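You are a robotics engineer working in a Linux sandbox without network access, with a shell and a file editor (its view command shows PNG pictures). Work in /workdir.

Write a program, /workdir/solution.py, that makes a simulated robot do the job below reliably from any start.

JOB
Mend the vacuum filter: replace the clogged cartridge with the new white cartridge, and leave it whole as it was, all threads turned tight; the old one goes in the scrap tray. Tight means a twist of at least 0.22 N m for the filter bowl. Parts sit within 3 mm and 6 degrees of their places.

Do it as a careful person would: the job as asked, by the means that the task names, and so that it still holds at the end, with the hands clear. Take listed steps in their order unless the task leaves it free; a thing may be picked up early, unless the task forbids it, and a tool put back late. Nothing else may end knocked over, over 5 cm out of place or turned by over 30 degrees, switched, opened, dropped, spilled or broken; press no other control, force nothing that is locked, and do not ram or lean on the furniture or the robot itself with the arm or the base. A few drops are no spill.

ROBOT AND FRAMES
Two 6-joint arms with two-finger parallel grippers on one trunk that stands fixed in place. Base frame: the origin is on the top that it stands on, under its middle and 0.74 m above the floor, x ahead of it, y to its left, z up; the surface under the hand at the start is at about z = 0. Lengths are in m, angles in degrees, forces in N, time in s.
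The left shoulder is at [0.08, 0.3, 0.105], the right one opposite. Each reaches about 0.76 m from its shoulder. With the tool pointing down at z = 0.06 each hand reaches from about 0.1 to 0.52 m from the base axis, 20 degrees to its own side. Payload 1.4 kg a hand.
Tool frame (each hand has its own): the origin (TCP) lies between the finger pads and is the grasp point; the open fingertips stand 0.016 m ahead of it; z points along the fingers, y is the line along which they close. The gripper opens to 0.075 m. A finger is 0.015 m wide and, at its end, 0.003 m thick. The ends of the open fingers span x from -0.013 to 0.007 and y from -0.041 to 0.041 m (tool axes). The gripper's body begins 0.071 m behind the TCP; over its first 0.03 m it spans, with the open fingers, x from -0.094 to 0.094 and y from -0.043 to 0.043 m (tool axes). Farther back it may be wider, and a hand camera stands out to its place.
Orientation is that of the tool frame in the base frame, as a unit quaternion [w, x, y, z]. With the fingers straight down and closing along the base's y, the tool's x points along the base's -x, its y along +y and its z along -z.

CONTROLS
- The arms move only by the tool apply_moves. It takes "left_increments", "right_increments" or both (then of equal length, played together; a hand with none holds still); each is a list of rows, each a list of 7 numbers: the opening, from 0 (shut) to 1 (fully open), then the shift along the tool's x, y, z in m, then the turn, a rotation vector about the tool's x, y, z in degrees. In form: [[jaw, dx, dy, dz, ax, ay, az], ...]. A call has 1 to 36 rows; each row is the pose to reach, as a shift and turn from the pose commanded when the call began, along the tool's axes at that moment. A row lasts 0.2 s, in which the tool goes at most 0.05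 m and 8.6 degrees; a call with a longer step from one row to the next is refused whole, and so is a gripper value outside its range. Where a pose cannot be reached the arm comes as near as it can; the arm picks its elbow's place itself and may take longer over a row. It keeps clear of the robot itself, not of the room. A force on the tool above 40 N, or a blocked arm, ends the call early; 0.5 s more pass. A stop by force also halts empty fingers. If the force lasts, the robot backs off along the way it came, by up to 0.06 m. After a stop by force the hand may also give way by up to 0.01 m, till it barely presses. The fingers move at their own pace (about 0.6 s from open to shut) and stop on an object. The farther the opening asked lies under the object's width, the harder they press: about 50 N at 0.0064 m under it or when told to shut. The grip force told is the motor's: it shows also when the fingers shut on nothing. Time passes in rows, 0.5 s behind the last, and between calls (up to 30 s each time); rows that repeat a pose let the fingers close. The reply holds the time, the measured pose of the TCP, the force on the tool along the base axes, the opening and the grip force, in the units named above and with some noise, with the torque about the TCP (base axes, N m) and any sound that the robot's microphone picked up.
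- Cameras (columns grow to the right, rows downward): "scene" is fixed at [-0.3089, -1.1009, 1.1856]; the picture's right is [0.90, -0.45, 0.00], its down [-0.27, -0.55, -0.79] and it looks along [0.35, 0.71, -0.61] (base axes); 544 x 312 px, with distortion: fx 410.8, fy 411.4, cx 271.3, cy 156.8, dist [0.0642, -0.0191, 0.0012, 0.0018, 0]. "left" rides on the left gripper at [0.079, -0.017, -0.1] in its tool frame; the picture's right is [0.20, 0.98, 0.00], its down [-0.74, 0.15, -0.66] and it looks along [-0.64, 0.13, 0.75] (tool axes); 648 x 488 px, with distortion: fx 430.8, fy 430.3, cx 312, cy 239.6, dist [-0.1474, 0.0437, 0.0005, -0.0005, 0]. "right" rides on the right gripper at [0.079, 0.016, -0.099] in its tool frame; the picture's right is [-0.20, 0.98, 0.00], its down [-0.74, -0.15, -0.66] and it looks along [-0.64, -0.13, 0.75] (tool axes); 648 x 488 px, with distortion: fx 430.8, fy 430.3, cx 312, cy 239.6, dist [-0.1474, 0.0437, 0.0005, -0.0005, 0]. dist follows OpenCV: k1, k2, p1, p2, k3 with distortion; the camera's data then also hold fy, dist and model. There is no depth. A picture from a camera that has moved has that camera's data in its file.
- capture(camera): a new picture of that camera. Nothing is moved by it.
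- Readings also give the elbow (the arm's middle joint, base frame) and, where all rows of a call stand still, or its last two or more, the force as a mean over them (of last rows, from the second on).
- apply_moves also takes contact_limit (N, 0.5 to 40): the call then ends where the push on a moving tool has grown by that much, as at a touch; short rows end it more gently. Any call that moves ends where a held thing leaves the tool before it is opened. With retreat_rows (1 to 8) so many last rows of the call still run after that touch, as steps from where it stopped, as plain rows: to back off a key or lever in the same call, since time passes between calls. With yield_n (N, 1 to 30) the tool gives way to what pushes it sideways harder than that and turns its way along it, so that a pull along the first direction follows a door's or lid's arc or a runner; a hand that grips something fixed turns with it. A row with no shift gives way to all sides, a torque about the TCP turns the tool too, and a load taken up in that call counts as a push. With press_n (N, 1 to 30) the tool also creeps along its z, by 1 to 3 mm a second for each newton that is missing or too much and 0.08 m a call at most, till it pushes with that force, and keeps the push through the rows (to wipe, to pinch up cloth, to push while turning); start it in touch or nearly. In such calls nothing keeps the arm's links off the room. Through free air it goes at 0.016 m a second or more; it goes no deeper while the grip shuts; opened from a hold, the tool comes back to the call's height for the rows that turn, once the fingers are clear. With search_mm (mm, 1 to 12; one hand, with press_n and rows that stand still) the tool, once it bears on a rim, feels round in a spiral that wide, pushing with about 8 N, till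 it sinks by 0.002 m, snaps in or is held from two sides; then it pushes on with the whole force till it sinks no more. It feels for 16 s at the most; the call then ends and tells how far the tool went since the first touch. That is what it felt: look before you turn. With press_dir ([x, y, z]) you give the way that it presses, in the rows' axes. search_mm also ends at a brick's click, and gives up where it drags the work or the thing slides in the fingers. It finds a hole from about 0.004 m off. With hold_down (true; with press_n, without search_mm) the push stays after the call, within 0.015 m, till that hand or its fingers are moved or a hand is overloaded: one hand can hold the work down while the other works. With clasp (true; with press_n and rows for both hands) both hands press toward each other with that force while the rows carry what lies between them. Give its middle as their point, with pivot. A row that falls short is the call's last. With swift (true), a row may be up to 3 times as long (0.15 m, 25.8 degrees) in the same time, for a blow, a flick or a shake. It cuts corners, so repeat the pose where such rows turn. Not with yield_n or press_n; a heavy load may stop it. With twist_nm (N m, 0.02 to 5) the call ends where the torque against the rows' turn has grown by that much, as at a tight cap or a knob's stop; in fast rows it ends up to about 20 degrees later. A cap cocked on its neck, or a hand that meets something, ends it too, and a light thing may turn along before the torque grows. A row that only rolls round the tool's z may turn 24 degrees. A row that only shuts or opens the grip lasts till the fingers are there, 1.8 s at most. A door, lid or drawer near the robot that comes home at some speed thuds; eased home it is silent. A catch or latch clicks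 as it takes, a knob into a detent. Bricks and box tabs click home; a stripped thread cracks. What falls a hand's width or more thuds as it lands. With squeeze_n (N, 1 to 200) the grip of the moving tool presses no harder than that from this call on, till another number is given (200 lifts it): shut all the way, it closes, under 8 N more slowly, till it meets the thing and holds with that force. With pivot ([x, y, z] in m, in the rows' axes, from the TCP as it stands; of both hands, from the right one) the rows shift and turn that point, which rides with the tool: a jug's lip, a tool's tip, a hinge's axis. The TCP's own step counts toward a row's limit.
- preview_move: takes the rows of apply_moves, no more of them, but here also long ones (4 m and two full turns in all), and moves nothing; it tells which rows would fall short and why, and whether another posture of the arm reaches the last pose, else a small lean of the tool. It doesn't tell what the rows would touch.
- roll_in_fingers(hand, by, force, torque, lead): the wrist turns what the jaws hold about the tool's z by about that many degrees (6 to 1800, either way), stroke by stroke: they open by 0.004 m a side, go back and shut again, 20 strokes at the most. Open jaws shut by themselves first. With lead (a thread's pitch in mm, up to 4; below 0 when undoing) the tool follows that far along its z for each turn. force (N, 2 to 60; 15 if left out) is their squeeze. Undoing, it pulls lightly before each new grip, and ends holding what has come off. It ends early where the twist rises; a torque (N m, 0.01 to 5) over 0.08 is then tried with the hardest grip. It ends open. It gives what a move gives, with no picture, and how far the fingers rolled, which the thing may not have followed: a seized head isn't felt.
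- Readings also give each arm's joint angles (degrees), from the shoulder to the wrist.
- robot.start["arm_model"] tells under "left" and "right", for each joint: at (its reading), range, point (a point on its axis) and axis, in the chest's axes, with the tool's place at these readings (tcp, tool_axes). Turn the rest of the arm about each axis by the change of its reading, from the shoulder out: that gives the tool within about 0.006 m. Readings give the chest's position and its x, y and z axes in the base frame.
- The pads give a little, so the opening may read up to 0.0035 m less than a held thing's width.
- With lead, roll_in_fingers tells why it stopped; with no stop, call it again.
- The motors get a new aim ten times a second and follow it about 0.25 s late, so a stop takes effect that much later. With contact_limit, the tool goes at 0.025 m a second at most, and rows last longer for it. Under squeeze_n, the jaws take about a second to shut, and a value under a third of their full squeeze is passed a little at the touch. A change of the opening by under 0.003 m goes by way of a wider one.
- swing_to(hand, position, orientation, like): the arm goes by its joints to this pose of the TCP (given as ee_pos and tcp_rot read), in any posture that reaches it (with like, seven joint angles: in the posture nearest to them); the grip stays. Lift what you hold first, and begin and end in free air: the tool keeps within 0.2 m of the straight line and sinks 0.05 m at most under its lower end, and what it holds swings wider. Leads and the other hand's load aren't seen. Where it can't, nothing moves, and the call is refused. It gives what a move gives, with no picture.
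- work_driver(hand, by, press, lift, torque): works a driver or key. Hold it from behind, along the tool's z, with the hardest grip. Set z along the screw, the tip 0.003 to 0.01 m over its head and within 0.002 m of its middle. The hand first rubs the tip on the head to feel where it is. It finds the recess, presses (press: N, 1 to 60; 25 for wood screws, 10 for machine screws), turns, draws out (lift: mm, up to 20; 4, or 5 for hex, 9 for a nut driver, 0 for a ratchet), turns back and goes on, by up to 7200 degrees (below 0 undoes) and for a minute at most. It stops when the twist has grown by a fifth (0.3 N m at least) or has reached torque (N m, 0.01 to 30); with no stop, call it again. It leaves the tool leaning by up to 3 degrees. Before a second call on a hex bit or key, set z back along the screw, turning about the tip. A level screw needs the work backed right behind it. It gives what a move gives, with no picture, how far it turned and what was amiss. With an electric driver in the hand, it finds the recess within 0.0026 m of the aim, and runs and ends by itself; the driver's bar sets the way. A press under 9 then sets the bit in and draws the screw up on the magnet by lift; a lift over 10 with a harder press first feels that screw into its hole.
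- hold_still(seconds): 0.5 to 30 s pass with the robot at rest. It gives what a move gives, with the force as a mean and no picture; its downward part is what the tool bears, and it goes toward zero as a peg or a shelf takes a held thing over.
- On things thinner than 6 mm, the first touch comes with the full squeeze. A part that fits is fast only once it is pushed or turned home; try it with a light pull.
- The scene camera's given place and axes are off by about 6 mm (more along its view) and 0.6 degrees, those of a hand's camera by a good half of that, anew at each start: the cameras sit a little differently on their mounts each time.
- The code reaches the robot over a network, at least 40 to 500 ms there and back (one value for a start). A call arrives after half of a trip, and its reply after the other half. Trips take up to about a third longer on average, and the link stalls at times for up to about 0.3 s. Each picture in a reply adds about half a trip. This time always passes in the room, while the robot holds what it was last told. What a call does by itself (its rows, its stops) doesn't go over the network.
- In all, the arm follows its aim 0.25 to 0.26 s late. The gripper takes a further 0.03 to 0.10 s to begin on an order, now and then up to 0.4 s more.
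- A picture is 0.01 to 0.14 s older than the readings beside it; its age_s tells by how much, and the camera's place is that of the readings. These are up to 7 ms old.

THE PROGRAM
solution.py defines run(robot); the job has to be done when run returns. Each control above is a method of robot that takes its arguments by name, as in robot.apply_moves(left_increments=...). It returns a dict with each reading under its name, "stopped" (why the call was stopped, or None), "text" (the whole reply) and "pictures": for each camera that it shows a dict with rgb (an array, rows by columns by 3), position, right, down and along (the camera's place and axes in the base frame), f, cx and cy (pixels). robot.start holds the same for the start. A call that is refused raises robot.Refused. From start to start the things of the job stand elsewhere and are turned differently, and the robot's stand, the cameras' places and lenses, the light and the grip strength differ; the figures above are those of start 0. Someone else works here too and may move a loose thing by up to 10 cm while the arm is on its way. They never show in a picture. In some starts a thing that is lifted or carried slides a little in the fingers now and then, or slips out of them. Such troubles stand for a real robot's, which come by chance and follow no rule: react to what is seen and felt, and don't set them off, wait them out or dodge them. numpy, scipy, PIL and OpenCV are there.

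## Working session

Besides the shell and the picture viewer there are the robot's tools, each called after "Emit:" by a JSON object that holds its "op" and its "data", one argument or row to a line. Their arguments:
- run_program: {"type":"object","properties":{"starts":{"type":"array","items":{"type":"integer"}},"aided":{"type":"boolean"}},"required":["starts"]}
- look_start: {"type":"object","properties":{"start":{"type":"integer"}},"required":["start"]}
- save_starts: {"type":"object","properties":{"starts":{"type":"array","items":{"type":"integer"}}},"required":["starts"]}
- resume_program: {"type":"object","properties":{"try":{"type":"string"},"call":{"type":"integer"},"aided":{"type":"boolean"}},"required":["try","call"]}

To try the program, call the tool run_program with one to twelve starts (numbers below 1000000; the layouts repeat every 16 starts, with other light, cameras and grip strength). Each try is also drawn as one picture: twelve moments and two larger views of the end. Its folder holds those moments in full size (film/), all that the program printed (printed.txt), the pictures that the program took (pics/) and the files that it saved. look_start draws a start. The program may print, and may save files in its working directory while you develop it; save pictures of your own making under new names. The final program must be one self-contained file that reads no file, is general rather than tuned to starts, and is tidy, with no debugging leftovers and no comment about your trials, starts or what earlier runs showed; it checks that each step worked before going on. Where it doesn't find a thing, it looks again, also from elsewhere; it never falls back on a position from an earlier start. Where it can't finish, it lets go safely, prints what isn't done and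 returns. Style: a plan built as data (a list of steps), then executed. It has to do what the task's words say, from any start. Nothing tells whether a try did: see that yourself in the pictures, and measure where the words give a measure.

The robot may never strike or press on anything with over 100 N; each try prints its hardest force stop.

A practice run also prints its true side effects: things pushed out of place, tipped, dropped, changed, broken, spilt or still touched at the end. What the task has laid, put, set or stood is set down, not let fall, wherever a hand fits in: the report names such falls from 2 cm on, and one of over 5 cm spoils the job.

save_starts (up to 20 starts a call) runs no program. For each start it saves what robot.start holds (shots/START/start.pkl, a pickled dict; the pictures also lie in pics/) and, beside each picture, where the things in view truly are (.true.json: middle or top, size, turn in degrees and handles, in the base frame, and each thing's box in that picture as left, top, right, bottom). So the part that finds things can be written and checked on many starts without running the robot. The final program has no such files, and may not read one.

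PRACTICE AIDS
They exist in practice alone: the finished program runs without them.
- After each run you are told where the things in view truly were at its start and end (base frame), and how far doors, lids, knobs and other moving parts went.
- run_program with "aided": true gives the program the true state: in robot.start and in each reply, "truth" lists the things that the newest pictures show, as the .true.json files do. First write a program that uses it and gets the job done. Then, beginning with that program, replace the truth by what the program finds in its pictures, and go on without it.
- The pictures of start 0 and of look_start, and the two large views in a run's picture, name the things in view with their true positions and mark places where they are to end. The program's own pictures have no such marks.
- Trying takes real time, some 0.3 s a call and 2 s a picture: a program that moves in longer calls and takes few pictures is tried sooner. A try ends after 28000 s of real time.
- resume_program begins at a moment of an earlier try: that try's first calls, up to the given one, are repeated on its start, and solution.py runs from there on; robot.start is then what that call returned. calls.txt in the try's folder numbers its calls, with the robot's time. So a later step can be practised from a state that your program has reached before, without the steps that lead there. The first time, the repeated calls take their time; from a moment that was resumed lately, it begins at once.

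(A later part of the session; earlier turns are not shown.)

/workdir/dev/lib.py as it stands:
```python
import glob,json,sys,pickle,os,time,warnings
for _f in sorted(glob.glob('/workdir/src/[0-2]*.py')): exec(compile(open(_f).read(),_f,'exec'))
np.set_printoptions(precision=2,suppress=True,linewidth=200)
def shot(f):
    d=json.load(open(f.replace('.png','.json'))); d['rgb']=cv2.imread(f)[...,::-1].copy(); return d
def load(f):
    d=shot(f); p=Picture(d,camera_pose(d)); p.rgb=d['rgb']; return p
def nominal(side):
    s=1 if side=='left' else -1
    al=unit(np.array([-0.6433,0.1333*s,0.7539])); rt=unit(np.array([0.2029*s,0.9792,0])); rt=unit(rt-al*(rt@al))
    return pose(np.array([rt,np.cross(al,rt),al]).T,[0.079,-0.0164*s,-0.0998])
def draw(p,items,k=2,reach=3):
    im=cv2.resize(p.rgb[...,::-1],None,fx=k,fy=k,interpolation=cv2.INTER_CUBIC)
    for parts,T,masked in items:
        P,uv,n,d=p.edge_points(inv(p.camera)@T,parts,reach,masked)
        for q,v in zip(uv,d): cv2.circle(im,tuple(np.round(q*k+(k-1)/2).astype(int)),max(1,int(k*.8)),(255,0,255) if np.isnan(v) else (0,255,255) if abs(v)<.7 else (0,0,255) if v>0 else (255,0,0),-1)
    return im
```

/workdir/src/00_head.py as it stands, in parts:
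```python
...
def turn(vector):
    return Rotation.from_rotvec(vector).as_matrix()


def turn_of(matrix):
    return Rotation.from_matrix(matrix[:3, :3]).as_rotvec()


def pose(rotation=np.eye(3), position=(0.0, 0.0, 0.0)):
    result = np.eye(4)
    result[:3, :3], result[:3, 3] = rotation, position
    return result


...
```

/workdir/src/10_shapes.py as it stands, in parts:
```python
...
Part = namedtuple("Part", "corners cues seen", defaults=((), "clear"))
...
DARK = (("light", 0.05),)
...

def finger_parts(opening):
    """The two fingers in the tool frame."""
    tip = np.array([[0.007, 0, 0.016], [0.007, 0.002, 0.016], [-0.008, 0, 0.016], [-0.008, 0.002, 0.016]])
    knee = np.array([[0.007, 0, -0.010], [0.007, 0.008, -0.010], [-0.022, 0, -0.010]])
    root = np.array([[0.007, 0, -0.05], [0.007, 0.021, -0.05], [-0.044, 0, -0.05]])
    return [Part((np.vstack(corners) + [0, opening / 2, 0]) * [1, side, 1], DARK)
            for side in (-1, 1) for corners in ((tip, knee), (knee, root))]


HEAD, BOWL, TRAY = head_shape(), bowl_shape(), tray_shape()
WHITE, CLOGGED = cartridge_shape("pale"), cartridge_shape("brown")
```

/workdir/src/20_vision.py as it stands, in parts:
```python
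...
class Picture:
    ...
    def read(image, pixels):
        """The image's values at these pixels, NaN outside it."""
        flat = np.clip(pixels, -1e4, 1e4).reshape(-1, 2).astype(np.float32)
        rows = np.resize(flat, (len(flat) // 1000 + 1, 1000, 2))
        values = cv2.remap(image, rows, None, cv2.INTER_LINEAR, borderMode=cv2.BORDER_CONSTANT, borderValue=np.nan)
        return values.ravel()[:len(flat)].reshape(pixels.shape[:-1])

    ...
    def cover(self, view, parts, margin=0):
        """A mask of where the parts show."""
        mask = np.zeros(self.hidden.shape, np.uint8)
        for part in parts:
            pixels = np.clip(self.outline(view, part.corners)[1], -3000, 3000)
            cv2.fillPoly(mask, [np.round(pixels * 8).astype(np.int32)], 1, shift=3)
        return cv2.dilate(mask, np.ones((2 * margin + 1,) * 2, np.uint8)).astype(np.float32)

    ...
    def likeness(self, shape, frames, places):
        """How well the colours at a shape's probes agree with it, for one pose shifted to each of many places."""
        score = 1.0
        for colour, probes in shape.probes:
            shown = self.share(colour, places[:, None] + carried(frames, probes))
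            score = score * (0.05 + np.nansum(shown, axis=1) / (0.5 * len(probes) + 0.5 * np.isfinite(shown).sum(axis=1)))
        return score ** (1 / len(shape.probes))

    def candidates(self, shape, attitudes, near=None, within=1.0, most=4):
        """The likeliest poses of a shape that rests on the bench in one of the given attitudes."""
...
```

View /tmp/m.png

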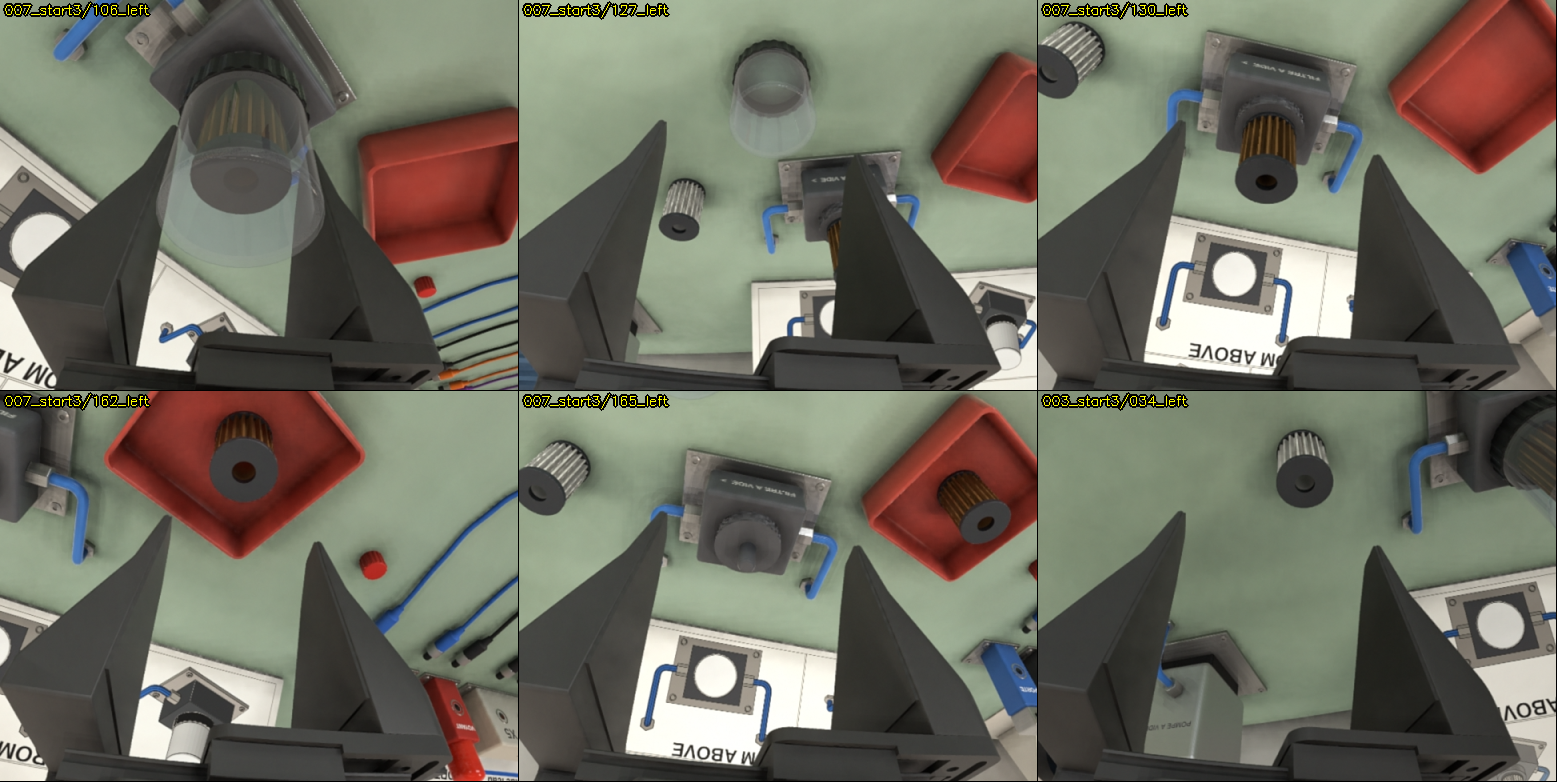

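View /workdir/start0/pics/000_scene.png

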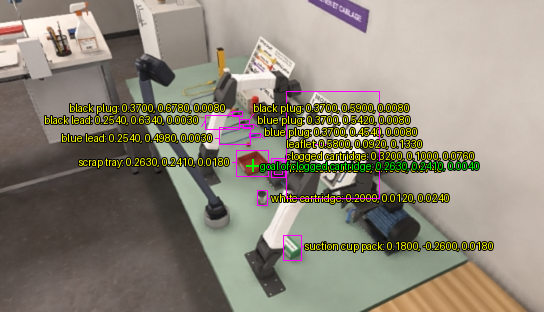

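```bash
cd /workdir; python - <<'E'
s=open('src/10_shapes.py').read()
a=s.index('def finger_parts'); b=s.index('HEAD, BOWL, TRAY')
s=s[:a]+'''def finger_parts(opening):
    """The two fingers in the tool frame."""
    tip = np.array([[0.007, 0, 0.0151], [0.007, 0.002, 0.0151], [-0.0063, 0, 0.0151], [-0.0063, 0.002, 0.0151]])
    knee = np.array([[0.007, 0, -0.0127], [0.007, 0.0069, -0.0127], [-0.0274, 0, -0.0127]])
    root = np.array([[0.007, 0, -0.05], [0.007, 0.0225, -0.05], [-0.0434, 0, -0.05]])
    base = root * [1, 1.3, 1] - 0.03 * UP
    return [Part((np.vstack(corners) + [0, opening / 2, 0]) * [1, side, 1], cues) for side in (-1, 1)
            for corners, cues in (((tip, knee), DARK), ((knee, root), DARK), ((root, base), ()))]


'''+s[b:]
open('src/10_shapes.py','w').write(s)
E
cat dev/fing.py; cat runs/007_start3/pics/130_left.json; cat runs/007_start3/calls.txt | sed -n 100,135p; ls runs/007_start3 runs/003_start3
```

```text
exec(open('dev/lib.py').read())
from scipy.optimize import least_squares
# finger shape from start pictures
def parts_of(x,opening):
    zt,ot,xb,zk,ok,xk,orr,xr=x/1000
    tip=np.array([[0.007,0,zt],[0.007,ot,zt],[xb,0,zt],[xb,ot,zt]]); knee=np.array([[0.007,0,zk],[0.007,ok,zk],[xk,0,zk]]); root=np.array([[0.007,0,-0.05],[0.007,orr,-0.05],[xr,0,-0.05]])
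    base=root*[1,1.3,1]+[0,0,-0.03]
    return [Part((np.vstack(c)+[0,opening/2,0])*[1,s,1],DARK if c[1] is not base else ()) for s in(-1,1) for c in((tip,knee),(knee,root),(root,base))]
x=np.array([16,2,-8,-10,8,-22,21,-44.])
pics=[]
for s in range(16):
    for side in('left','right'):
        try: p=load(f'shots/{s}/pics/000_{side}.png')
        except Trouble as e: print(s,side,e); continue
        p.camera=nominal(side); pics.append((s,side,p))
Ts=[np.eye(4) for _ in pics]
def allfit(x,reach):
    out=[]
    for k,(s,side,p) in enumerate(pics):
        m=p.fit(parts_of(x,0.075),Ts[k],[.004]*3+[0.6*DEG]*3,reach); out.append(m)
    return out
ms=allfit(x,25); Ts=[m.pose for m in ms]
for it in range(6):
    good=[k for k,m in enumerate(ms) if m.share>0.35]
    rows=[];Jx=[]
    P0=parts_of(x,0.075)
    H=np.zeros((8,8));g=np.zeros(8)
    for k in good:
        p=pics[k][2]; view=inv(p.camera)@Ts[k]
        P,uv,n,d=p.edge_points(view,P0,4,True); ok=np.isfinite(d); P,uv,n,d=P[ok],uv[ok],n[ok],d[ok]
        # numeric shape derivative through interpolation of vertex motion
        def contour(x):
            return np.vstack([p.outline(view,np.repeat(q.corners,1,0))[1] for q in parts_of(x,0.075)])
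        def sd(x):
            best=np.full(len(uv),-1e9)
            for q in parts_of(x,0.075):
                V=q.corners; V=(V[:,None,None]*np.linspace(0,1,25)[:,None]+V[None,:,None]*np.linspace(1,0,25)[:,None]).reshape(-1,3)
                c=cv2.convexHull((carried(view,V)[:,:2]/carried(view,V)[:,2:]*430).astype(np.float32))
                e=carried(view,P); e=e[:,:2]/e[:,2:]*430
                best=np.maximum(best,[cv2.pointPolygonTest(c,(float(a),float(b)),True) for a,b in e])
            return best
        s0=sd(x); Jx=np.column_stack([(sd(x+0.1*e)-s0)/0.1 for e in np.eye(8)])
        Jp=np.column_stack([((p.project(carried(view@pose(turn(e[3:]),e[:3]),P))-uv)*n).sum(1)/1e-5 for e in np.eye(6)*1e-5])
        w=1/(1+(d/0.7)**2); pri=np.diag(1/np.square([.003]*3+[0.4*DEG]*3))*4
        A=inv(Jp.T*w@Jp+pri); cur=np.r_[Ts[k][:3,3],turn_of(Ts[k])]
        H+=Jx.T*w@Jx-(Jx.T*w@Jp)@A@(Jp.T*w@Jx); g+=Jx.T*w@d-(Jx.T*w@Jp)@A@(Jp.T*w@d-pri@cur)
    x=x+np.linalg.solve(H+np.eye(8)*0.5,g)
    ms=[p.fit(parts_of(x,0.075),np.eye(4),[.004]*3+[0.6*DEG]*3,25) for _,_,p in pics]; Ts=[m.pose for m in ms]
    print(x,np.mean([m.share for m in ms]))
for (s,side,p),m in zip(pics,ms): print(s,side,m.pose[:3,3]*1000,turn_of(m.pose)/DEG,round(m.share,2),m.count)
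cv2.imwrite('pics/z1.png',np.vstack([np.hstack([draw(pics[k][2],[(parts_of(x,0.075),Ts[k],True)],1.3)[120:] for k in r]) for r in((0,1),(6,8))]))
{"position": [0.1911, 0.1823, 0.2498], "right": [-0.202, 0.9794, 0.0006], "down": [0.7392, 0.152, 0.6562], "along": [0.6426, 0.133, -0.7547], "f": 430.8, "cx": 312.0, "cy": 239.6, "fy": 430.3, "dist": [-0.1474, 0.0437, 0.0005, -0.0005, 0], "model": "radial", "age_s": 0.021}100 182.8 s apply_moves
101 183.2 s capture
102 184.8 s apply_moves
103 185.9 s apply_moves
104 186.2 s capture
105 187.6 s apply_moves
106 188.7 s apply_moves
107 189.0 s capture
108 192.2 s apply_moves
109 192.6 s capture
110 194.2 s apply_moves
111 195.7 s apply_moves
112 197.1 s apply_moves
113 198.6 s apply_moves
114 200.0 s apply_moves
115 201.5 s apply_moves
116 202.9 s apply_moves
117 204.5 s apply_moves
118 204.8 s capture
119 206.1 s apply_moves
120 206.4 s capture
121 209.3 s apply_moves
122 209.6 s capture
123 211.7 s apply_moves
124 212.0 s capture
125 214.3 s apply_moves
126 214.7 s capture
127 216.2 s apply_moves
128 217.6 s apply_moves
129 218.0 s capture
130 220.2 s apply_moves
131 221.2 s apply_moves
132 221.6 s capture
133 223.3 s apply_moves
134 224.3 s apply_moves
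135 224.7 s capture
runs/003_start3:
calls.txt
film
film.png
log.pkl
pics
printed.txt
solution.py

runs/007_start3:
calls.txt
film
film.png
pics
printed.txt
solution.py
```

```bash
cd /workdir; cat > dev/t1.py <<'E'
exec(open('dev/lib.py').read())
p=load('runs/007_start3/pics/165_left.png'); cam=p.camera; p.camera=nominal('left')
m=p.fit(finger_parts(0.075),np.eye(4),[.004]*3+[0.6*DEG]*3,25); mount=inv(m.pose)@nominal('left'); print(m.share,m.count,m.pose[:3,3]*1000,turn_of(m.pose)/DEG)
def prep(f,w=0.075):
    p=load(f); p.hidden=p.cover(inv(mount),finger_parts(w),3); p.hidden[412:]=1
    return p
ims=[]
for f in ['runs/007_start3/pics/%03d_left.png'%i for i in (127,130,162,165,175,188)]+['runs/003_start3/pics/%03d_left.png'%i for i in (4,8,34)]:
    p=prep(f); items=[]
    for name,shape,att,doubt in (('head',HEAD,[pose(turn(UP*a*DEG)) for a in range(-20,21,10)],[.01,.01,.01,4*DEG,4*DEG,8*DEG]),('white',WHITE,[pose()],[.01,.01,.01,3*DEG,3*DEG,1e-3]),('clog',CLOGGED,[pose(),pose(position=UP*SEAT_Z)],[.01,.01,.01,3*DEG,3*DEG,1e-3]),('bowl',BOWL,[pose()],[.01,.01,.01,3*DEG,3*DEG,1e-3]),('tray',TRAY,[pose(turn(UP*a*DEG)) for a in range(0,90,15)],[.01,.01,.01,3*DEG,3*DEG,10*DEG])):
        t=time.time(); cs=p.candidates(shape,att); t1=time.time()-t
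        for c in cs:
            t=time.time(); m=p.fit(shape.parts,c,doubt,16)
            l=p.likeness(shape,m.pose,np.zeros((1,3)))[0]
            print(f[-12:],name,'cand',c[:3,3]*1000,'l0 %.2f'%p.likeness(shape,c,np.zeros((1,3)))[0],'fit',m.pose[:3,3]*1000,turn_of(m.pose)/DEG,'share %.2f n %d like %.2f'%(m.share,m.count,l),'%.2f %.2f s'%(t1,time.time()-t))
            if m.share>0.4: items.append((shape.parts,m.pose,True))
    ims.append(draw(p,items,1))
cv2.imwrite('/tmp/m.png',np.vstack([np.hstack(ims[i:i+3]) for i in (0,3,6)]))
E
python dev/t1.py
```

```text
0.8628158844765343 239 [ 2.23 -3.63 -0.17] [0.42 0.22 0.29]
127_left.png head cand [288. 196.   0.] l0 0.76 fit [311.08 198.51  -4.97] [-0.03  3.4  -2.04] share 0.98 n 191 like 0.70 0.06 0.09 s
127_left.png head cand [312. 192.   0.] l0 0.73 fit [311.23 198.51  -5.1 ] [ 0.04  3.33 -1.98] share 0.97 n 191 like 0.70 0.06 0.09 s
127_left.png head cand [304.  48.   0.] l0 0.67 fit [303.26  53.96  -3.02] [-2.48 -0.64 -1.57] share 0.33 n 49 like 0.58 0.06 0.09 s
127_left.png head cand [292. 176.   0.] l0 0.61 fit [293.46 181.03  -4.78] [ 0.32  1.39 20.39] share 0.11 n 26 like 0.66 0.06 0.09 s
127_left.png white cand [292.  60.   0.] l0 0.93 fit [294.75  52.81  -5.02] [ 0.22  2.74 -0.  ] share 0.94 n 74 like 0.90 0.01 0.02 s
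127_left.png white cand [464. 372.   0.] l0 0.72 fit [464. 372.   0.] [0. 0. 0.] share 0.00 n 0 like 0.72 0.01 0.02 s
127_left.png white cand [476. 388.   0.] l0 0.70 fit [479.25 385.58   2.24] [ 0.14 -0.77 -0.  ] share 0.22 n 15 like 0.63 0.01 0.02 s
127_left.png white cand [484. 408.   0.] l0 0.62 fit [485.61 407.68  -0.11] [-0.54 -1.58  0.  ] share 0.23 n 16 like 0.61 0.01 0.02 s
127_left.png clog cand [324. 172.  52.] l0 0.36 fit [324.48 170.57  54.23] [-0.29  0.7   0.  ] share 0.21 n 12 like 0.21 0.02 0.02 s
127_left.png clog cand [376. 188.   0.] l0 0.35 fit [374.22 179.62  -2.86] [0.54 0.2  0.  ] share 0.24 n 10 like 0.21 0.02 0.02 s
127_left.png clog cand [292.  60.   0.] l0 0.34 fit [294.75  52.81  -5.02] [ 0.22  2.74 -0.  ] share 0.94 n 74 like 0.33 0.02 0.02 s
127_left.png clog cand [344. 184.  52.] l0 0.33 fit [344. 184.  52.] [0. 0. 0.] share 0.00 n 0 like 0.33 0.02 0.01 s
127_left.png bowl cand [188. 148.   0.] l0 0.86 fit [186.33 150.9    9.56] [-0.09 -0.24  0.  ] share 0.78 n 158 like 0.79 0.01 0.03 s
127_left.png bowl cand [288. 152.   0.] l0 0.56 fit [293.17 152.29  -0.59] [-1.69 -1.58  0.  ] share 0.23 n 35 like 0.43 0.01 0.03 s
127_left.png bowl cand [168. 156.   0.] l0 0.53 fit [179.51 153.47 -18.45] [ 1.16 -0.68 -0.  ] share 0.22 n 41 like 0.50 0.01 0.03 s
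127_left.png bowl cand [200. 164.   0.] l0 0.51 fit [200.48 162.39  -2.35] [ 0.47 -0.58 -0.  ] share 0.08 n 15 like 0.54 0.01 0.03 s
127_left.png tray cand [252. 344.   0.] l0 0.84 fit [257.26 352.8   -1.79] [ 2.4   2.58 67.07] share 0.91 n 93 like 0.81 0.05 0.02 s
127_left.png tray cand [268. 356.   0.] l0 0.83 fit [257.39 352.88  -1.94] [ 2.32  2.53 67.04] share 0.92 n 94 like 0.81 0.05 0.02 s
127_left.png tray cand [284. 340.   0.] l0 0.76 fit [284. 340.   0.] [0. 0. 0.] share 0.00 n 0 like 0.76 0.05 0.01 s
127_left.png tray cand [252. 324.   0.] l0 0.72 fit [248.04 328.96  -2.9 ] [-0.52  0.33 67.21] share 0.30 n 37 like 0.76 0.05 0.02 s
130_left.png head cand [312. 192.   0.] l0 0.83 fit [309.65 194.18  -1.03] [-0.89  2.88 -2.06] share 0.94 n 253 like 0.87 0.08 0.09 s
130_left.png head cand [292. 192.   0.] l0 0.79 fit [300.71 194.53  -0.56] [-0.75  2.94 -2.05] share 0.31 n 86 like 0.75 0.08 0.09 s
130_left.png head cand [524. 188.   0.] l0 0.73 fit [527.35 192.83  -5.14] [-1.89 -1.76 -8.77] share 0.29 n 65 like 0.68 0.08 0.09 s
130_left.png head cand [332. 188.   0.] l0 0.67 fit [326.3  193.39  -1.84] [ 0.64  2.73 -2.16] share 0.24 n 56 like 0.63 0.08 0.09 s
130_left.png white cand [296.  52.   0.] l0 0.84 fit [292.63  48.34   1.56] [-0.98  2.7  -0.  ] share 0.91 n 86 like 0.81 0.02 0.02 s
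130_left.png white cand [276. 156.   0.] l0 0.61 fit [278.04 154.53   1.09] [-0.76 -0.51 -0.  ] share 0.18 n 18 like 0.60 0.02 0.02 s
130_left.png white cand [284. 232.   0.] l0 0.60 fit [285.63 229.12   3.41] [ 2.07 -0.04 -0.  ] share 0.21 n 20 like 0.48 0.02 0.02 s
130_left.png white cand [452. 200.   0.] l0 0.57 fit [449.74 197.73  -0.06] [ 0.44 -0.63  0.  ] share 0.13 n 9 like 0.54 0.02 0.02 s
130_left.png clog cand [312. 192.  52.] l0 0.74 fit [312.78 194.83  50.79] [-0.65  1.97 -0.  ] share 0.67 n 72 like 0.72 0.03 0.02 s
130_left.png clog cand [356. 200.   0.] l0 0.61 fit [353.06 198.89   8.61] [0.13 0.63 0.  ] share 0.26 n 22 like 0.55 0.03 0.02 s
130_left.png clog cand [356. 180.   0.] l0 0.51 fit [356. 180.   0.] [0. 0. 0.] share 0.00 n 0 like 0.51 0.03 0.02 s
130_left.png clog cand [332. 208.   0.] l0 0.50 fit [334.48 208.41   0.4 ] [-0.16 -0.25 -0.  ] share 0.15 n 13 like 0.52 0.03 0.02 s
130_left.png bowl cand [392. 204.   0.] l0 0.72 fit [380.87 202.39   5.62] [-0.16 -1.02 -0.  ] share 0.31 n 49 like 0.61 0.02 0.03 s
130_left.png bowl cand [396. 184.   0.] l0 0.54 fit [391.99 186.21  -3.27] [-0.    0.32 -0.  ] share 0.10 n 15 like 0.46 0.02 0.03 s
130_left.png bowl cand [296. 168.   0.] l0 0.54 fit [293.43 172.13   1.82] [-0.59  1.02 -0.  ] share 0.19 n 37 like 0.47 0.02 0.03 s
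130_left.png bowl cand [280. 152.   0.] l0 0.50 fit [277.73 151.4    6.76] [-1.39  0.77  0.  ] share 0.08 n 17 like 0.50 0.02 0.03 s
130_left.png tray cand [264. 356.   0.] l0 0.89 fit [255.13 348.07   0.33] [ 0.97  3.3  66.77] share 0.99 n 127 like 0.85 0.06 0.02 s
130_left.png tray cand [252. 340.   0.] l0 0.87 fit [255.11 348.04   0.37] [ 0.97  3.31 66.78] share 0.98 n 127 like 0.85 0.06 0.02 s
130_left.png tray cand [280. 340.   0.] l0 0.82 fit [276.96 341.09  -3.38] [ 1.39  1.6  66.38] share 0.42 n 72 like 0.73 0.06 0.02 s
130_left.png tray cand [304. 340.   0.] l0 0.76 fit [304. 340.   0.] [ 0.  0. 15.] share 0.00 n 0 like 0.76 0.06 0.01 s
162_left.png head cand [536. 420.   0.] l0 0.64 fit [533.19 420.2   -3.79] [ -0.14  -0.   -21.63] share 0.06 n 8 like 0.58 0.06 0.09 s
162_left.png head cand [516. 424.   0.] l0 0.56 fit [514.84 427.3   -4.08] [  1.33   1.18 -18.2 ] share 0.15 n 22 like 0.48 0.06 0.09 s
162_left.png head cand [496. 424.   0.] l0 0.53 fit [502.39 424.23   1.98] [  1.87   3.03 -13.68] share 0.14 n 21 like 0.52 0.06 0.09 s
162_left.png head cand [504. 404.   0.] l0 0.51 fit [508.02 408.42   5.24] [0.08 1.22 9.53] share 0.13 n 22 like 0.45 0.06 0.09 s
162_left.png white cand [480. 384.   0.] l0 0.69 fit [482.61 383.38  -0.47] [-1.11  0.11  0.  ] share 0.12 n 9 like 0.69 0.01 0.02 s
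162_left.png white cand [484. 404.   0.] l0 0.68 fit [488.44 399.67   1.82] [0.12 0.15 0.  ] share 0.22 n 16 like 0.60 0.01 0.02 s
162_left.png white cand [320. 232.   0.] l0 0.59 fit [319.59 236.55   3.15] [-0.15  0.87  0.  ] share 0.12 n 14 like 0.54 0.01 0.02 s
162_left.png white cand [500. 416.   0.] l0 0.58 fit [500. 416.   0.] [0. 0. 0.] share 0.00 n 0 like 0.58 0.01 0.02 s
162_left.png clog cand [336. 588.   0.] l0 0.35 fit [337.88 588.45  -1.53] [-0.33  0.67  0.  ] share 0.16 n 14 like 0.33 0.03 0.02 s
162_left.png clog cand [316. 596.   0.] l0 0.31 fit [318.82 596.52   2.78] [-0.6   0.78 -0.  ] share 0.18 n 16 like 0.29 0.03 0.02 s
162_left.png clog cand [252. 344.   0.] l0 0.31 fit [252.03 346.41   4.45] [-0.36  0.11 -0.  ] share 0.37 n 41 like 0.29 0.03 0.02 s
162_left.png bowl cand [368. 628.   0.] l0 0.58 fit [365.13 624.2    4.29] [ 0.25  0.26 -0.  ] share 0.19 n 21 like 0.57 0.01 0.03 s
162_left.png bowl cand [344. 624.   0.] l0 0.53 fit [344.22 624.11   4.13] [ 0.48 -0.89  0.  ] share 0.23 n 35 like 0.47 0.01 0.03 s
162_left.png bowl cand [368. 648.   0.] l0 0.52 fit [361.4  645.37  -6.45] [-0.55 -0.39 -0.  ] share 0.25 n 37 like 0.52 0.01 0.03 s
162_left.png bowl cand [288. 248.   0.] l0 0.50 fit [292.28 244.9   -4.43] [ 1.72 -0.92  0.  ] share 0.12 n 28 like 0.46 0.01 0.03 s
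162_left.png tray cand [252. 344.   0.] l0 0.83 fit [252.51 340.71   1.91] [-0.38  3.21 66.71] share 1.00 n 169 like 0.78 0.04 0.02 s
162_left.png tray cand [272. 336.   0.] l0 0.81 fit [263.57 337.37  -0.51] [ 1.63  1.08 66.88] share 0.42 n 71 like 0.77 0.04 0.02 s
162_left.png tray cand [292. 340.   0.] l0 0.76 fit [292. 340.   0.] [0. 0. 0.] share 0.00 n 0 like 0.76 0.04 0.01 s
162_left.png tray cand [276. 368.   0.] l0 0.73 fit [274.44 358.86 -11.61] [-0.02  1.28 -3.35] share 0.11 n 19 like 0.64 0.04 0.02 s
165_left.png head cand [312. 192.   0.] l0 0.91 fit [309.31 194.26  -2.05] [-0.77  2.92 -2.03] share 0.97 n 222 like 0.91 0.08 0.09 s
165_left.png head cand [292. 196.   0.] l0 0.79 fit [309.25 194.26  -1.96] [-0.82  2.95 -2.06] share 0.97 n 222 like 0.91 0.08 0.09 s
165_left.png head cand [332. 188.   0.] l0 0.74 fit [322.79 193.57  -2.45] [ 0.2   2.49 -2.31] share 0.23 n 49 like 0.80 0.08 0.09 s
165_left.png head cand [520. 188.   0.] l0 0.71 fit [522.55 194.51  -2.17] [-1.8  -1.26 -8.81] share 0.30 n 65 like 0.67 0.08 0.09 s
165_left.png white cand [292.  56.   0.] l0 0.92 fit [292.25  48.39   0.31] [-0.75  2.75  0.  ] share 0.93 n 91 like 0.87 0.02 0.02 s
165_left.png white cand [292.  36.   0.] l0 0.63 fit [290.04  36.54  -1.56] [-0.27  0.29  0.  ] share 0.15 n 12 like 0.66 0.02 0.02 s
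165_left.png white cand [272. 156.   0.] l0 0.62 fit [276.49 157.22  -0.97] [ 0.84 -0.49  0.  ] share 0.10 n 10 like 0.61 0.02 0.02 s
165_left.png white cand [276. 232.   0.] l0 0.62 fit [276.07 232.56  -1.1 ] [ 0.84 -0.06  0.  ] share 0.11 n 10 like 0.61 0.02 0.02 s
165_left.png clog cand [236. 312.  52.] l0 0.51 fit [239.68 314.65  50.93] [-1.43 -0.08 -0.  ] share 0.15 n 19 like 0.44 0.04 0.02 s
165_left.png clog cand [272. 364.   0.] l0 0.40 fit [270.56 363.21  -0.32] [-0.16  0.23 -0.  ] share 0.17 n 17 like 0.35 0.04 0.02 s
165_left.png clog cand [252. 352.   0.] l0 0.38 fit [253.56 352.81   4.8 ] [-0.01  2.19  0.  ] share 0.33 n 35 like 0.37 0.04 0.03 s
165_left.png clog cand [252. 372.   0.] l0 0.34 fit [251.35 370.57   1.26] [ 0.15  0.86 -0.  ] share 0.14 n 15 like 0.33 0.04 0.02 s
165_left.png bowl cand [292. 236.   0.] l0 0.56 fit [293.44 237.69  -1.39] [-2.36 -1.74 -0.  ] share 0.11 n 19 like 0.53 0.02 0.03 s
165_left.png bowl cand [268. 220.   0.] l0 0.55 fit [266.7  219.16  -0.25] [ 0.76  1.37 -0.  ] share 0.12 n 24 like 0.46 0.02 0.03 s
165_left.png bowl cand [292. 212.   0.] l0 0.55 fit [294.04 208.99  -0.57] [ 0.73 -0.54  0.  ] share 0.13 n 24 like 0.42 0.02 0.03 s
165_left.png bowl cand [324. 232.   0.] l0 0.54 fit [322.82 229.65   1.24] [0.32 1.65 0.  ] share 0.06 n 11 like 0.33 0.02 0.03 s
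165_left.png tray cand [268. 336.   0.] l0 0.87 fit [254.61 348.1   -0.09] [ 1.13  3.25 66.76] share 0.98 n 160 like 0.70 0.06 0.02 s
165_left.png tray cand [252. 356.   0.] l0 0.81 fit [254.6  348.11  -0.09] [ 1.15  3.25 66.77] share 0.98 n 160 like 0.70 0.06 0.02 s
165_left.png tray cand [272. 360.   0.] l0 0.75 fit [254.68 348.14  -0.17] [ 1.09  3.18 66.7 ] share 0.93 n 155 like 0.70 0.06 0.02 s
165_left.png tray cand [292. 336.   0.] l0 0.72 fit [286.08 337.01  -4.24] [ -0.08   2.57 -23.27] share 0.37 n 58 like 0.57 0.06 0.02 s
175_left.png head cand [312. 192.   0.] l0 0.91 fit [313.89 195.05   0.07] [-1.13  2.67 -1.79] share 0.97 n 312 like 0.91 0.05 0.10 s
175_left.png head cand [332. 188.   0.] l0 0.79 fit [313.9  195.05   0.06] [-1.12  2.67 -1.79] share 0.97 n 313 like 0.90 0.05 0.10 s
175_left.png head cand [296. 204.   0.] l0 0.74 fit [313.24 195.01  -1.46] [ 1.29  2.94 -1.75] share 0.51 n 167 like 0.91 0.05 0.09 s
175_left.png head cand [328. 208.   0.] l0 0.70 fit [319.58 197.97  -2.77] [-0.91 -3.52 -9.4 ] share 0.22 n 81 like 0.80 0.05 0.10 s
175_left.png white cand [452. 196.   0.] l0 0.58 fit [451.06 193.86  -1.4 ] [ 0.3  -0.11  0.  ] share 0.18 n 10 like 0.49 0.01 0.02 s
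175_left.png white cand [284. 208.   0.] l0 0.56 fit [284.48 210.22  -1.49] [-0.43 -1.84  0.  ] share 0.15 n 19 like 0.55 0.01 0.03 s
175_left.png white cand [472. 220.   0.] l0 0.52 fit [480.34 218.66   1.24] [ 0.04 -0.67 -0.  ] share 0.19 n 16 like 0.37 0.01 0.02 s
175_left.png white cand [452. 216.   0.] l0 0.51 fit [451.   213.63  -0.28] [ 1.02 -0.32  0.  ] share 0.12 n 11 like 0.49 0.01 0.02 s
175_left.png clog cand [260. 364.   0.] l0 0.52 fit [257.85 355.2    3.28] [-0.26  1.79  0.  ] share 0.33 n 33 like 0.46 0.02 0.02 s
175_left.png clog cand [252. 292.  52.] l0 0.45 fit [254.53 298.35  50.45] [ 1.22 -1.42  0.  ] share 0.09 n 11 like 0.36 0.02 0.02 s
175_left.png clog cand [280. 360.   0.] l0 0.36 fit [279.78 361.44  -3.41] [0.08 0.48 0.  ] share 0.14 n 15 like 0.33 0.02 0.02 s
175_left.png clog cand [272. 380.   0.] l0 0.34 fit [266.71 379.55  -2.28] [ 0.07 -0.6  -0.  ] share 0.14 n 12 like 0.45 0.02 0.02 s
175_left.png bowl cand [308. 232.   0.] l0 0.55 fit [304.11 233.63   4.72] [-1.07 -0.43 -0.  ] share 0.10 n 23 like 0.26 0.01 0.03 s
175_left.png bowl cand [280. 208.   0.] l0 0.52 fit [283.13 208.97  -6.27] [0.39 1.81 0.  ] share 0.11 n 29 like 0.44 0.01 0.03 s
175_left.png bowl cand [320. 148.   0.] l0 0.50 fit [318.96 148.12   1.08] [ 0.59  1.18 -0.  ] share 0.09 n 23 like 0.51 0.01 0.03 s
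175_left.png bowl cand [300. 160.   0.] l0 0.50 fit [299.32 161.95   6.21] [ 1.36 -2.42 -0.  ] share 0.11 n 29 like 0.47 0.01 0.03 s
175_left.png tray cand [296. 336.   0.] l0 0.78 fit [296. 336.   0.] [ 0.  0. 30.] share 0.00 n 0 like 0.78 0.04 0.01 s
175_left.png tray cand [252. 352.   0.] l0 0.68 fit [259.43 350.36  -1.13] [ 1.6   2.22 67.24] share 0.96 n 138 like 0.52 0.04 0.02 s
175_left.png tray cand [276. 344.   0.] l0 0.68 fit [276. 344.   0.] [ 0.  0. 30.] share 0.00 n 0 like 0.68 0.04 0.01 s
175_left.png tray cand [276. 312.   0.] l0 0.67 fit [276. 312.   0.] [ 0.  0. 15.] share 0.00 n 0 like 0.67 0.04 0.01 s
188_left.png head cand [312. 192.   0.] l0 0.81 fit [312.36 194.99  -1.13] [-0.77  3.05 -1.86] share 0.97 n 187 like 0.77 0.05 0.09 s
188_left.png head cand [328. 180.   0.] l0 0.73 fit [325.   178.92  -3.01] [-0.76  0.22 16.52] share 0.08 n 17 like 0.66 0.05 0.09 s
188_left.png head cand [344. 192.   0.] l0 0.68 fit [341.67 193.43  -1.96] [-0.11  1.69 -2.74] share 0.11 n 19 like 0.70 0.05 0.09 s
188_left.png head cand [288. 200.   0.] l0 0.63 fit [296.22 195.53   0.18] [-0.15  2.04 -1.63] share 0.16 n 35 like 0.60 0.05 0.09 s
188_left.png white cand [280. 228.   0.] l0 0.59 fit [280. 228.   0.] [0. 0. 0.] share 0.00 n 0 like 0.59 0.01 0.02 s
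188_left.png white cand [272. 156.   0.] l0 0.58 fit [270.79 160.56   1.37] [-0.04 -2.01 -0.  ] share 0.14 n 17 like 0.49 0.01 0.02 s
188_left.png white cand [452. 176.   0.] l0 0.56 fit [450.63 179.2   -1.91] [-0.23 -0.09 -0.  ] share 0.13 n 11 like 0.50 0.01 0.02 s
188_left.png white cand [452. 200.   0.] l0 0.55 fit [451.57 197.83  -2.67] [-0.01  0.85  0.  ] share 0.14 n 11 like 0.49 0.01 0.02 s
188_left.png clog cand [264. 352.   0.] l0 0.33 fit [256.44 353.75   4.97] [0.18 1.21 0.  ] share 0.46 n 36 like 0.31 0.02 0.02 s
188_left.png clog cand [228. 292.  52.] l0 0.32 fit [225.52 291.77  47.66] [ 0.93 -0.32 -0.  ] share 0.15 n 19 like 0.28 0.02 0.02 s
188_left.png clog cand [272. 212.   0.] l0 0.31 fit [271.09 213.41   3.73] [-0.35  0.28 -0.  ] share 0.17 n 21 like 0.29 0.02 0.02 s
188_left.png bowl cand [372. 204.   0.] l0 0.61 fit [375.57 202.21  -3.38] [-1.12  0.24 -0.  ] share 0.07 n 13 like 0.60 0.01 0.03 s
188_left.png bowl cand [360. 184.   0.] l0 0.55 fit [360.38 181.88  -0.76] [ 0.03  0.44 -0.  ] share 0.13 n 26 like 0.52 0.01 0.03 s
188_left.png bowl cand [300. 228.   0.] l0 0.53 fit [299.64 229.08  -4.53] [-0.37  2.87  0.  ] share 0.17 n 32 like 0.44 0.01 0.03 s
188_left.png bowl cand [272. 212.   0.] l0 0.50 fit [271.08 213.96  -2.53] [ 0.83 -0.43  0.  ] share 0.10 n 25 like 0.48 0.01 0.03 s
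188_left.png tray cand [264. 352.   0.] l0 0.76 fit [257.72 349.48  -0.28] [ 1.73  2.83 67.08] share 0.95 n 132 like 0.62 0.04 0.02 s
188_left.png tray cand [292. 336.   0.] l0 0.72 fit [288.51 337.8   -3.13] [ -0.26   2.27 -23.36] share 0.44 n 57 like 0.63 0.04 0.02 s
188_left.png tray cand [264. 332.   0.] l0 0.64 fit [257.46 349.14   0.12] [ -0.96   3.05 -22.94] share 0.95 n 132 like 0.62 0.04 0.02 s
188_left.png tray cand [284. 312.   0.] l0 0.62 fit [288.69 318.3    6.5 ] [-0.91 -0.19 51.08] share 0.08 n 11 like 0.44 0.04 0.02 s
004_left.png head cand [308. 192.   0.] l0 0.85 fit [309.18 196.25   0.05] [-0.88  2.93 -1.8 ] share 0.90 n 256 like 0.84 0.08 0.10 s
004_left.png head cand [336. 196.   0.] l0 0.80 fit [337.84 195.25  -1.34] [-0.23  2.8  -1.96] share 0.23 n 59 like 0.77 0.08 0.09 s
004_left.png head cand [288. 188.   0.] l0 0.74 fit [290.   196.92   1.02] [-1.27  2.73 -1.86] share 0.33 n 88 like 0.65 0.08 0.10 s
004_left.png head cand [524. 192.   0.] l0 0.72 fit [526.17 196.02  -5.3 ] [-1.64 -2.33 -8.78] share 0.31 n 71 like 0.67 0.08 0.09 s
004_left.png white cand [292.  56.   0.] l0 0.83 fit [293.73  49.8    0.97] [-0.64  2.41 -0.  ] share 0.92 n 71 like 0.73 0.02 0.02 s
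004_left.png white cand [280. 232.   0.] l0 0.62 fit [280.05 227.77  -1.61] [ 0.65 -0.62 -0.  ] share 0.14 n 14 like 0.54 0.02 0.02 s
004_left.png white cand [456. 176.   0.] l0 0.59 fit [455.56 180.49  -1.86] [-0.24 -0.08 -0.  ] share 0.14 n 10 like 0.52 0.02 0.02 s
004_left.png white cand [460. 204.   0.] l0 0.55 fit [457.6  200.43  -1.7 ] [-0.29 -0.57  0.  ] share 0.12 n 9 like 0.53 0.02 0.02 s
004_left.png clog cand [300.  52.   0.] l0 0.31 fit [293.94  49.65   0.68] [-0.63  2.29 -0.  ] share 0.93 n 70 like 0.30 0.03 0.02 s
004_left.png bowl cand [348. 200.   0.] l0 0.65 fit [351.23 203.32  -4.54] [-0.39  0.04  0.  ] share 0.16 n 26 like 0.61 0.02 0.03 s
004_left.png bowl cand [324. 232.   0.] l0 0.62 fit [321.35 232.12  -3.01] [-0.48  2.87  0.  ] share 0.16 n 28 like 0.60 0.02 0.03 s
004_left.png bowl cand [344. 180.   0.] l0 0.58 fit [341.34 183.65  -3.43] [-1.37  0.01 -0.  ] share 0.12 n 20 like 0.58 0.02 0.03 s
004_left.png bowl cand [348. 220.   0.] l0 0.58 fit [347.43 215.3   -2.79] [0.49 0.48 0.  ] share 0.10 n 17 like 0.58 0.02 0.03 s
004_left.png tray cand [268. 348.   0.] l0 0.83 fit [254.99 351.46  -1.13] [ 2.07  2.17 67.29] share 0.98 n 105 like 0.78 0.06 0.02 s
004_left.png tray cand [288. 352.   0.] l0 0.79 fit [288. 352.   0.] [ 0.  0. 15.] share 0.00 n 0 like 0.79 0.06 0.02 s
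004_left.png tray cand [248. 356.   0.] l0 0.78 fit [247.31 352.59  -5.06] [-0.38 -0.47 -4.77] share 0.12 n 12 like 0.67 0.06 0.02 s
004_left.png tray cand [268. 368.   0.] l0 0.76 fit [255.37 352.13  -2.15] [ 2.53  1.66 67.34] share 0.98 n 106 like 0.78 0.06 0.02 s
008_left.png head cand [324. 200.   0.] l0 0.86 fit [310.01 196.89   1.36] [-1.07  2.83 -1.8 ] share 0.87 n 239 like 0.84 0.07 0.09 s
008_left.png head cand [304. 196.   0.] l0 0.79 fit [309.99 196.89   1.38] [-1.07  2.87 -1.8 ] share 0.87 n 238 like 0.84 0.07 0.10 s
008_left.png head cand [344. 192.   0.] l0 0.77 fit [335.22 196.06   0.09] [-0.75  3.34 -1.72] share 0.28 n 82 like 0.86 0.07 0.10 s
008_left.png head cand [516. 192.   0.] l0 0.72 fit [509.14 193.92  -1.57] [-0.52 -4.27 -4.82] share 0.23 n 50 like 0.66 0.07 0.10 s
008_left.png white cand [576. 624.   0.] l0 0.60 fit [576. 624.   0.] [0. 0. 0.] share 0.00 n 0 like 0.60 0.02 0.01 s
008_left.png white cand [460. 180.   0.] l0 0.56 fit [459.96 180.85  -1.96] [-0.34 -0.23 -0.  ] share 0.16 n 12 like 0.54 0.02 0.02 s
008_left.png white cand [460. 204.   0.] l0 0.55 fit [460.2  201.69  -1.06] [0.48 0.12 0.  ] share 0.16 n 12 like 0.53 0.02 0.02 s
008_left.png white cand [468. 156.   0.] l0 0.51 fit [476.01 154.31   0.35] [0.5  0.03 0.  ] share 0.21 n 16 like 0.39 0.02 0.02 s
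008_left.png bowl cand [324. 232.   0.] l0 0.62 fit [320.36 228.6   -0.88] [-1.17  0.76  0.  ] share 0.17 n 34 like 0.51 0.02 0.03 s
008_left.png bowl cand [344. 204.   0.] l0 0.62 fit [345.44 204.4   -1.93] [-0.64  0.81  0.  ] share 0.16 n 31 like 0.61 0.02 0.03 s
008_left.png bowl cand [344. 224.   0.] l0 0.59 fit [346.57 227.27   0.61] [-0.16 -0.4   0.  ] share 0.08 n 15 like 0.44 0.02 0.03 s
008_left.png bowl cand [344. 184.   0.] l0 0.58 fit [342.45 184.02  -2.43] [-2.14  0.07  0.  ] share 0.12 n 23 like 0.61 0.02 0.03 s
008_left.png tray cand [304. 344.   0.] l0 0.72 fit [304. 344.   0.] [ 0.  0. 15.] share 0.00 n 0 like 0.72 0.05 0.00 s
008_left.png tray cand [284. 352.   0.] l0 0.72 fit [284. 352.   0.] [ 0.  0. 30.] share 0.00 n 0 like 0.72 0.05 0.01 s
008_left.png tray cand [264. 356.   0.] l0 0.69 fit [255.88 352.65  -1.31] [ 1.93  1.29 67.23] share 0.93 n 77 like 0.68 0.05 0.02 s
008_left.png tray cand [244. 348.   0.] l0 0.68 fit [255.41 351.7    0.18] [ 1.44  2.17 67.22] share 0.93 n 77 like 0.68 0.05 0.02 s
034_left.png head cand [328. 208.   0.] l0 0.73 fit [317.37 204.58  -0.09] [ 0.33  2.47 -1.98] share 0.86 n 136 like 0.73 0.05 0.10 s
034_left.png head cand [308. 200.   0.] l0 0.65 fit [316.75 204.28   0.81] [ 0.23  2.63 -1.92] share 0.86 n 136 like 0.73 0.05 0.09 s
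034_left.png head cand [348. 204.   0.] l0 0.62 fit [338.13 204.86  -4.03] [ 0.45 -1.37 -3.25] share 0.27 n 48 like 0.62 0.05 0.09 s
034_left.png head cand [480. -96.   0.] l0 0.60 fit [491.34 -96.45   5.45] [-1.31  4.31 -3.97] share 0.17 n 33 like 0.44 0.05 0.09 s
034_left.png white cand [296.  56.   0.] l0 0.83 fit [299.68  58.12   1.6 ] [0.12 3.07 0.  ] share 0.95 n 94 like 0.73 0.01 0.03 s
034_left.png white cand [328. 160.   0.] l0 0.59 fit [331.85 160.23   2.07] [ 0.55 -2.26 -0.  ] share 0.14 n 15 like 0.59 0.01 0.02 s
034_left.png white cand [464. 200.   0.] l0 0.59 fit [463.25 194.85  -2.34] [ 0.18 -0.41 -0.  ] share 0.11 n 10 like 0.48 0.01 0.02 s
034_left.png white cand [296.  76.   0.] l0 0.57 fit [296.67  75.02   2.01] [ 1.53 -0.34  0.  ] share 0.13 n 13 like 0.53 0.01 0.02 s
034_left.png clog cand [280.  64.  52.] l0 0.36 fit [287.75  61.86  46.24] [ 0.14 -1.03 -0.  ] share 0.23 n 27 like 0.31 0.02 0.02 s
034_left.png clog cand [300.  60.   0.] l0 0.35 fit [299.69  58.13   1.6 ] [0.13 3.06 0.  ] share 0.94 n 94 like 0.35 0.02 0.02 s
034_left.png clog cand [448. -72.   0.] l0 0.31 fit [448. -72.   0.] [0. 0. 0.] share 0.00 n 0 like 0.31 0.02 0.02 s
034_left.png bowl cand [488. -96.   0.] l0 0.73 fit [486.23 -99.94  -5.86] [-1.37 -0.04 -0.  ] share 0.19 n 24 like 0.70 0.01 0.03 s
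034_left.png bowl cand [508. -96.   0.] l0 0.70 fit [505.79 -96.6   -4.54] [0.26 0.14 0.  ] share 0.18 n 22 like 0.66 0.01 0.03 s
034_left.png bowl cand [ 468. -100.    0.] l0 0.66 fit [472.79 -94.79   2.62] [-2.18 -0.53  0.  ] share 0.19 n 24 like 0.69 0.01 0.03 s
034_left.png bowl cand [ 488. -128.    0.] l0 0.61 fit [ 481.05 -135.58   -1.62] [-0.61  0.22  0.  ] share 0.25 n 24 like 0.53 0.01 0.03 s
```

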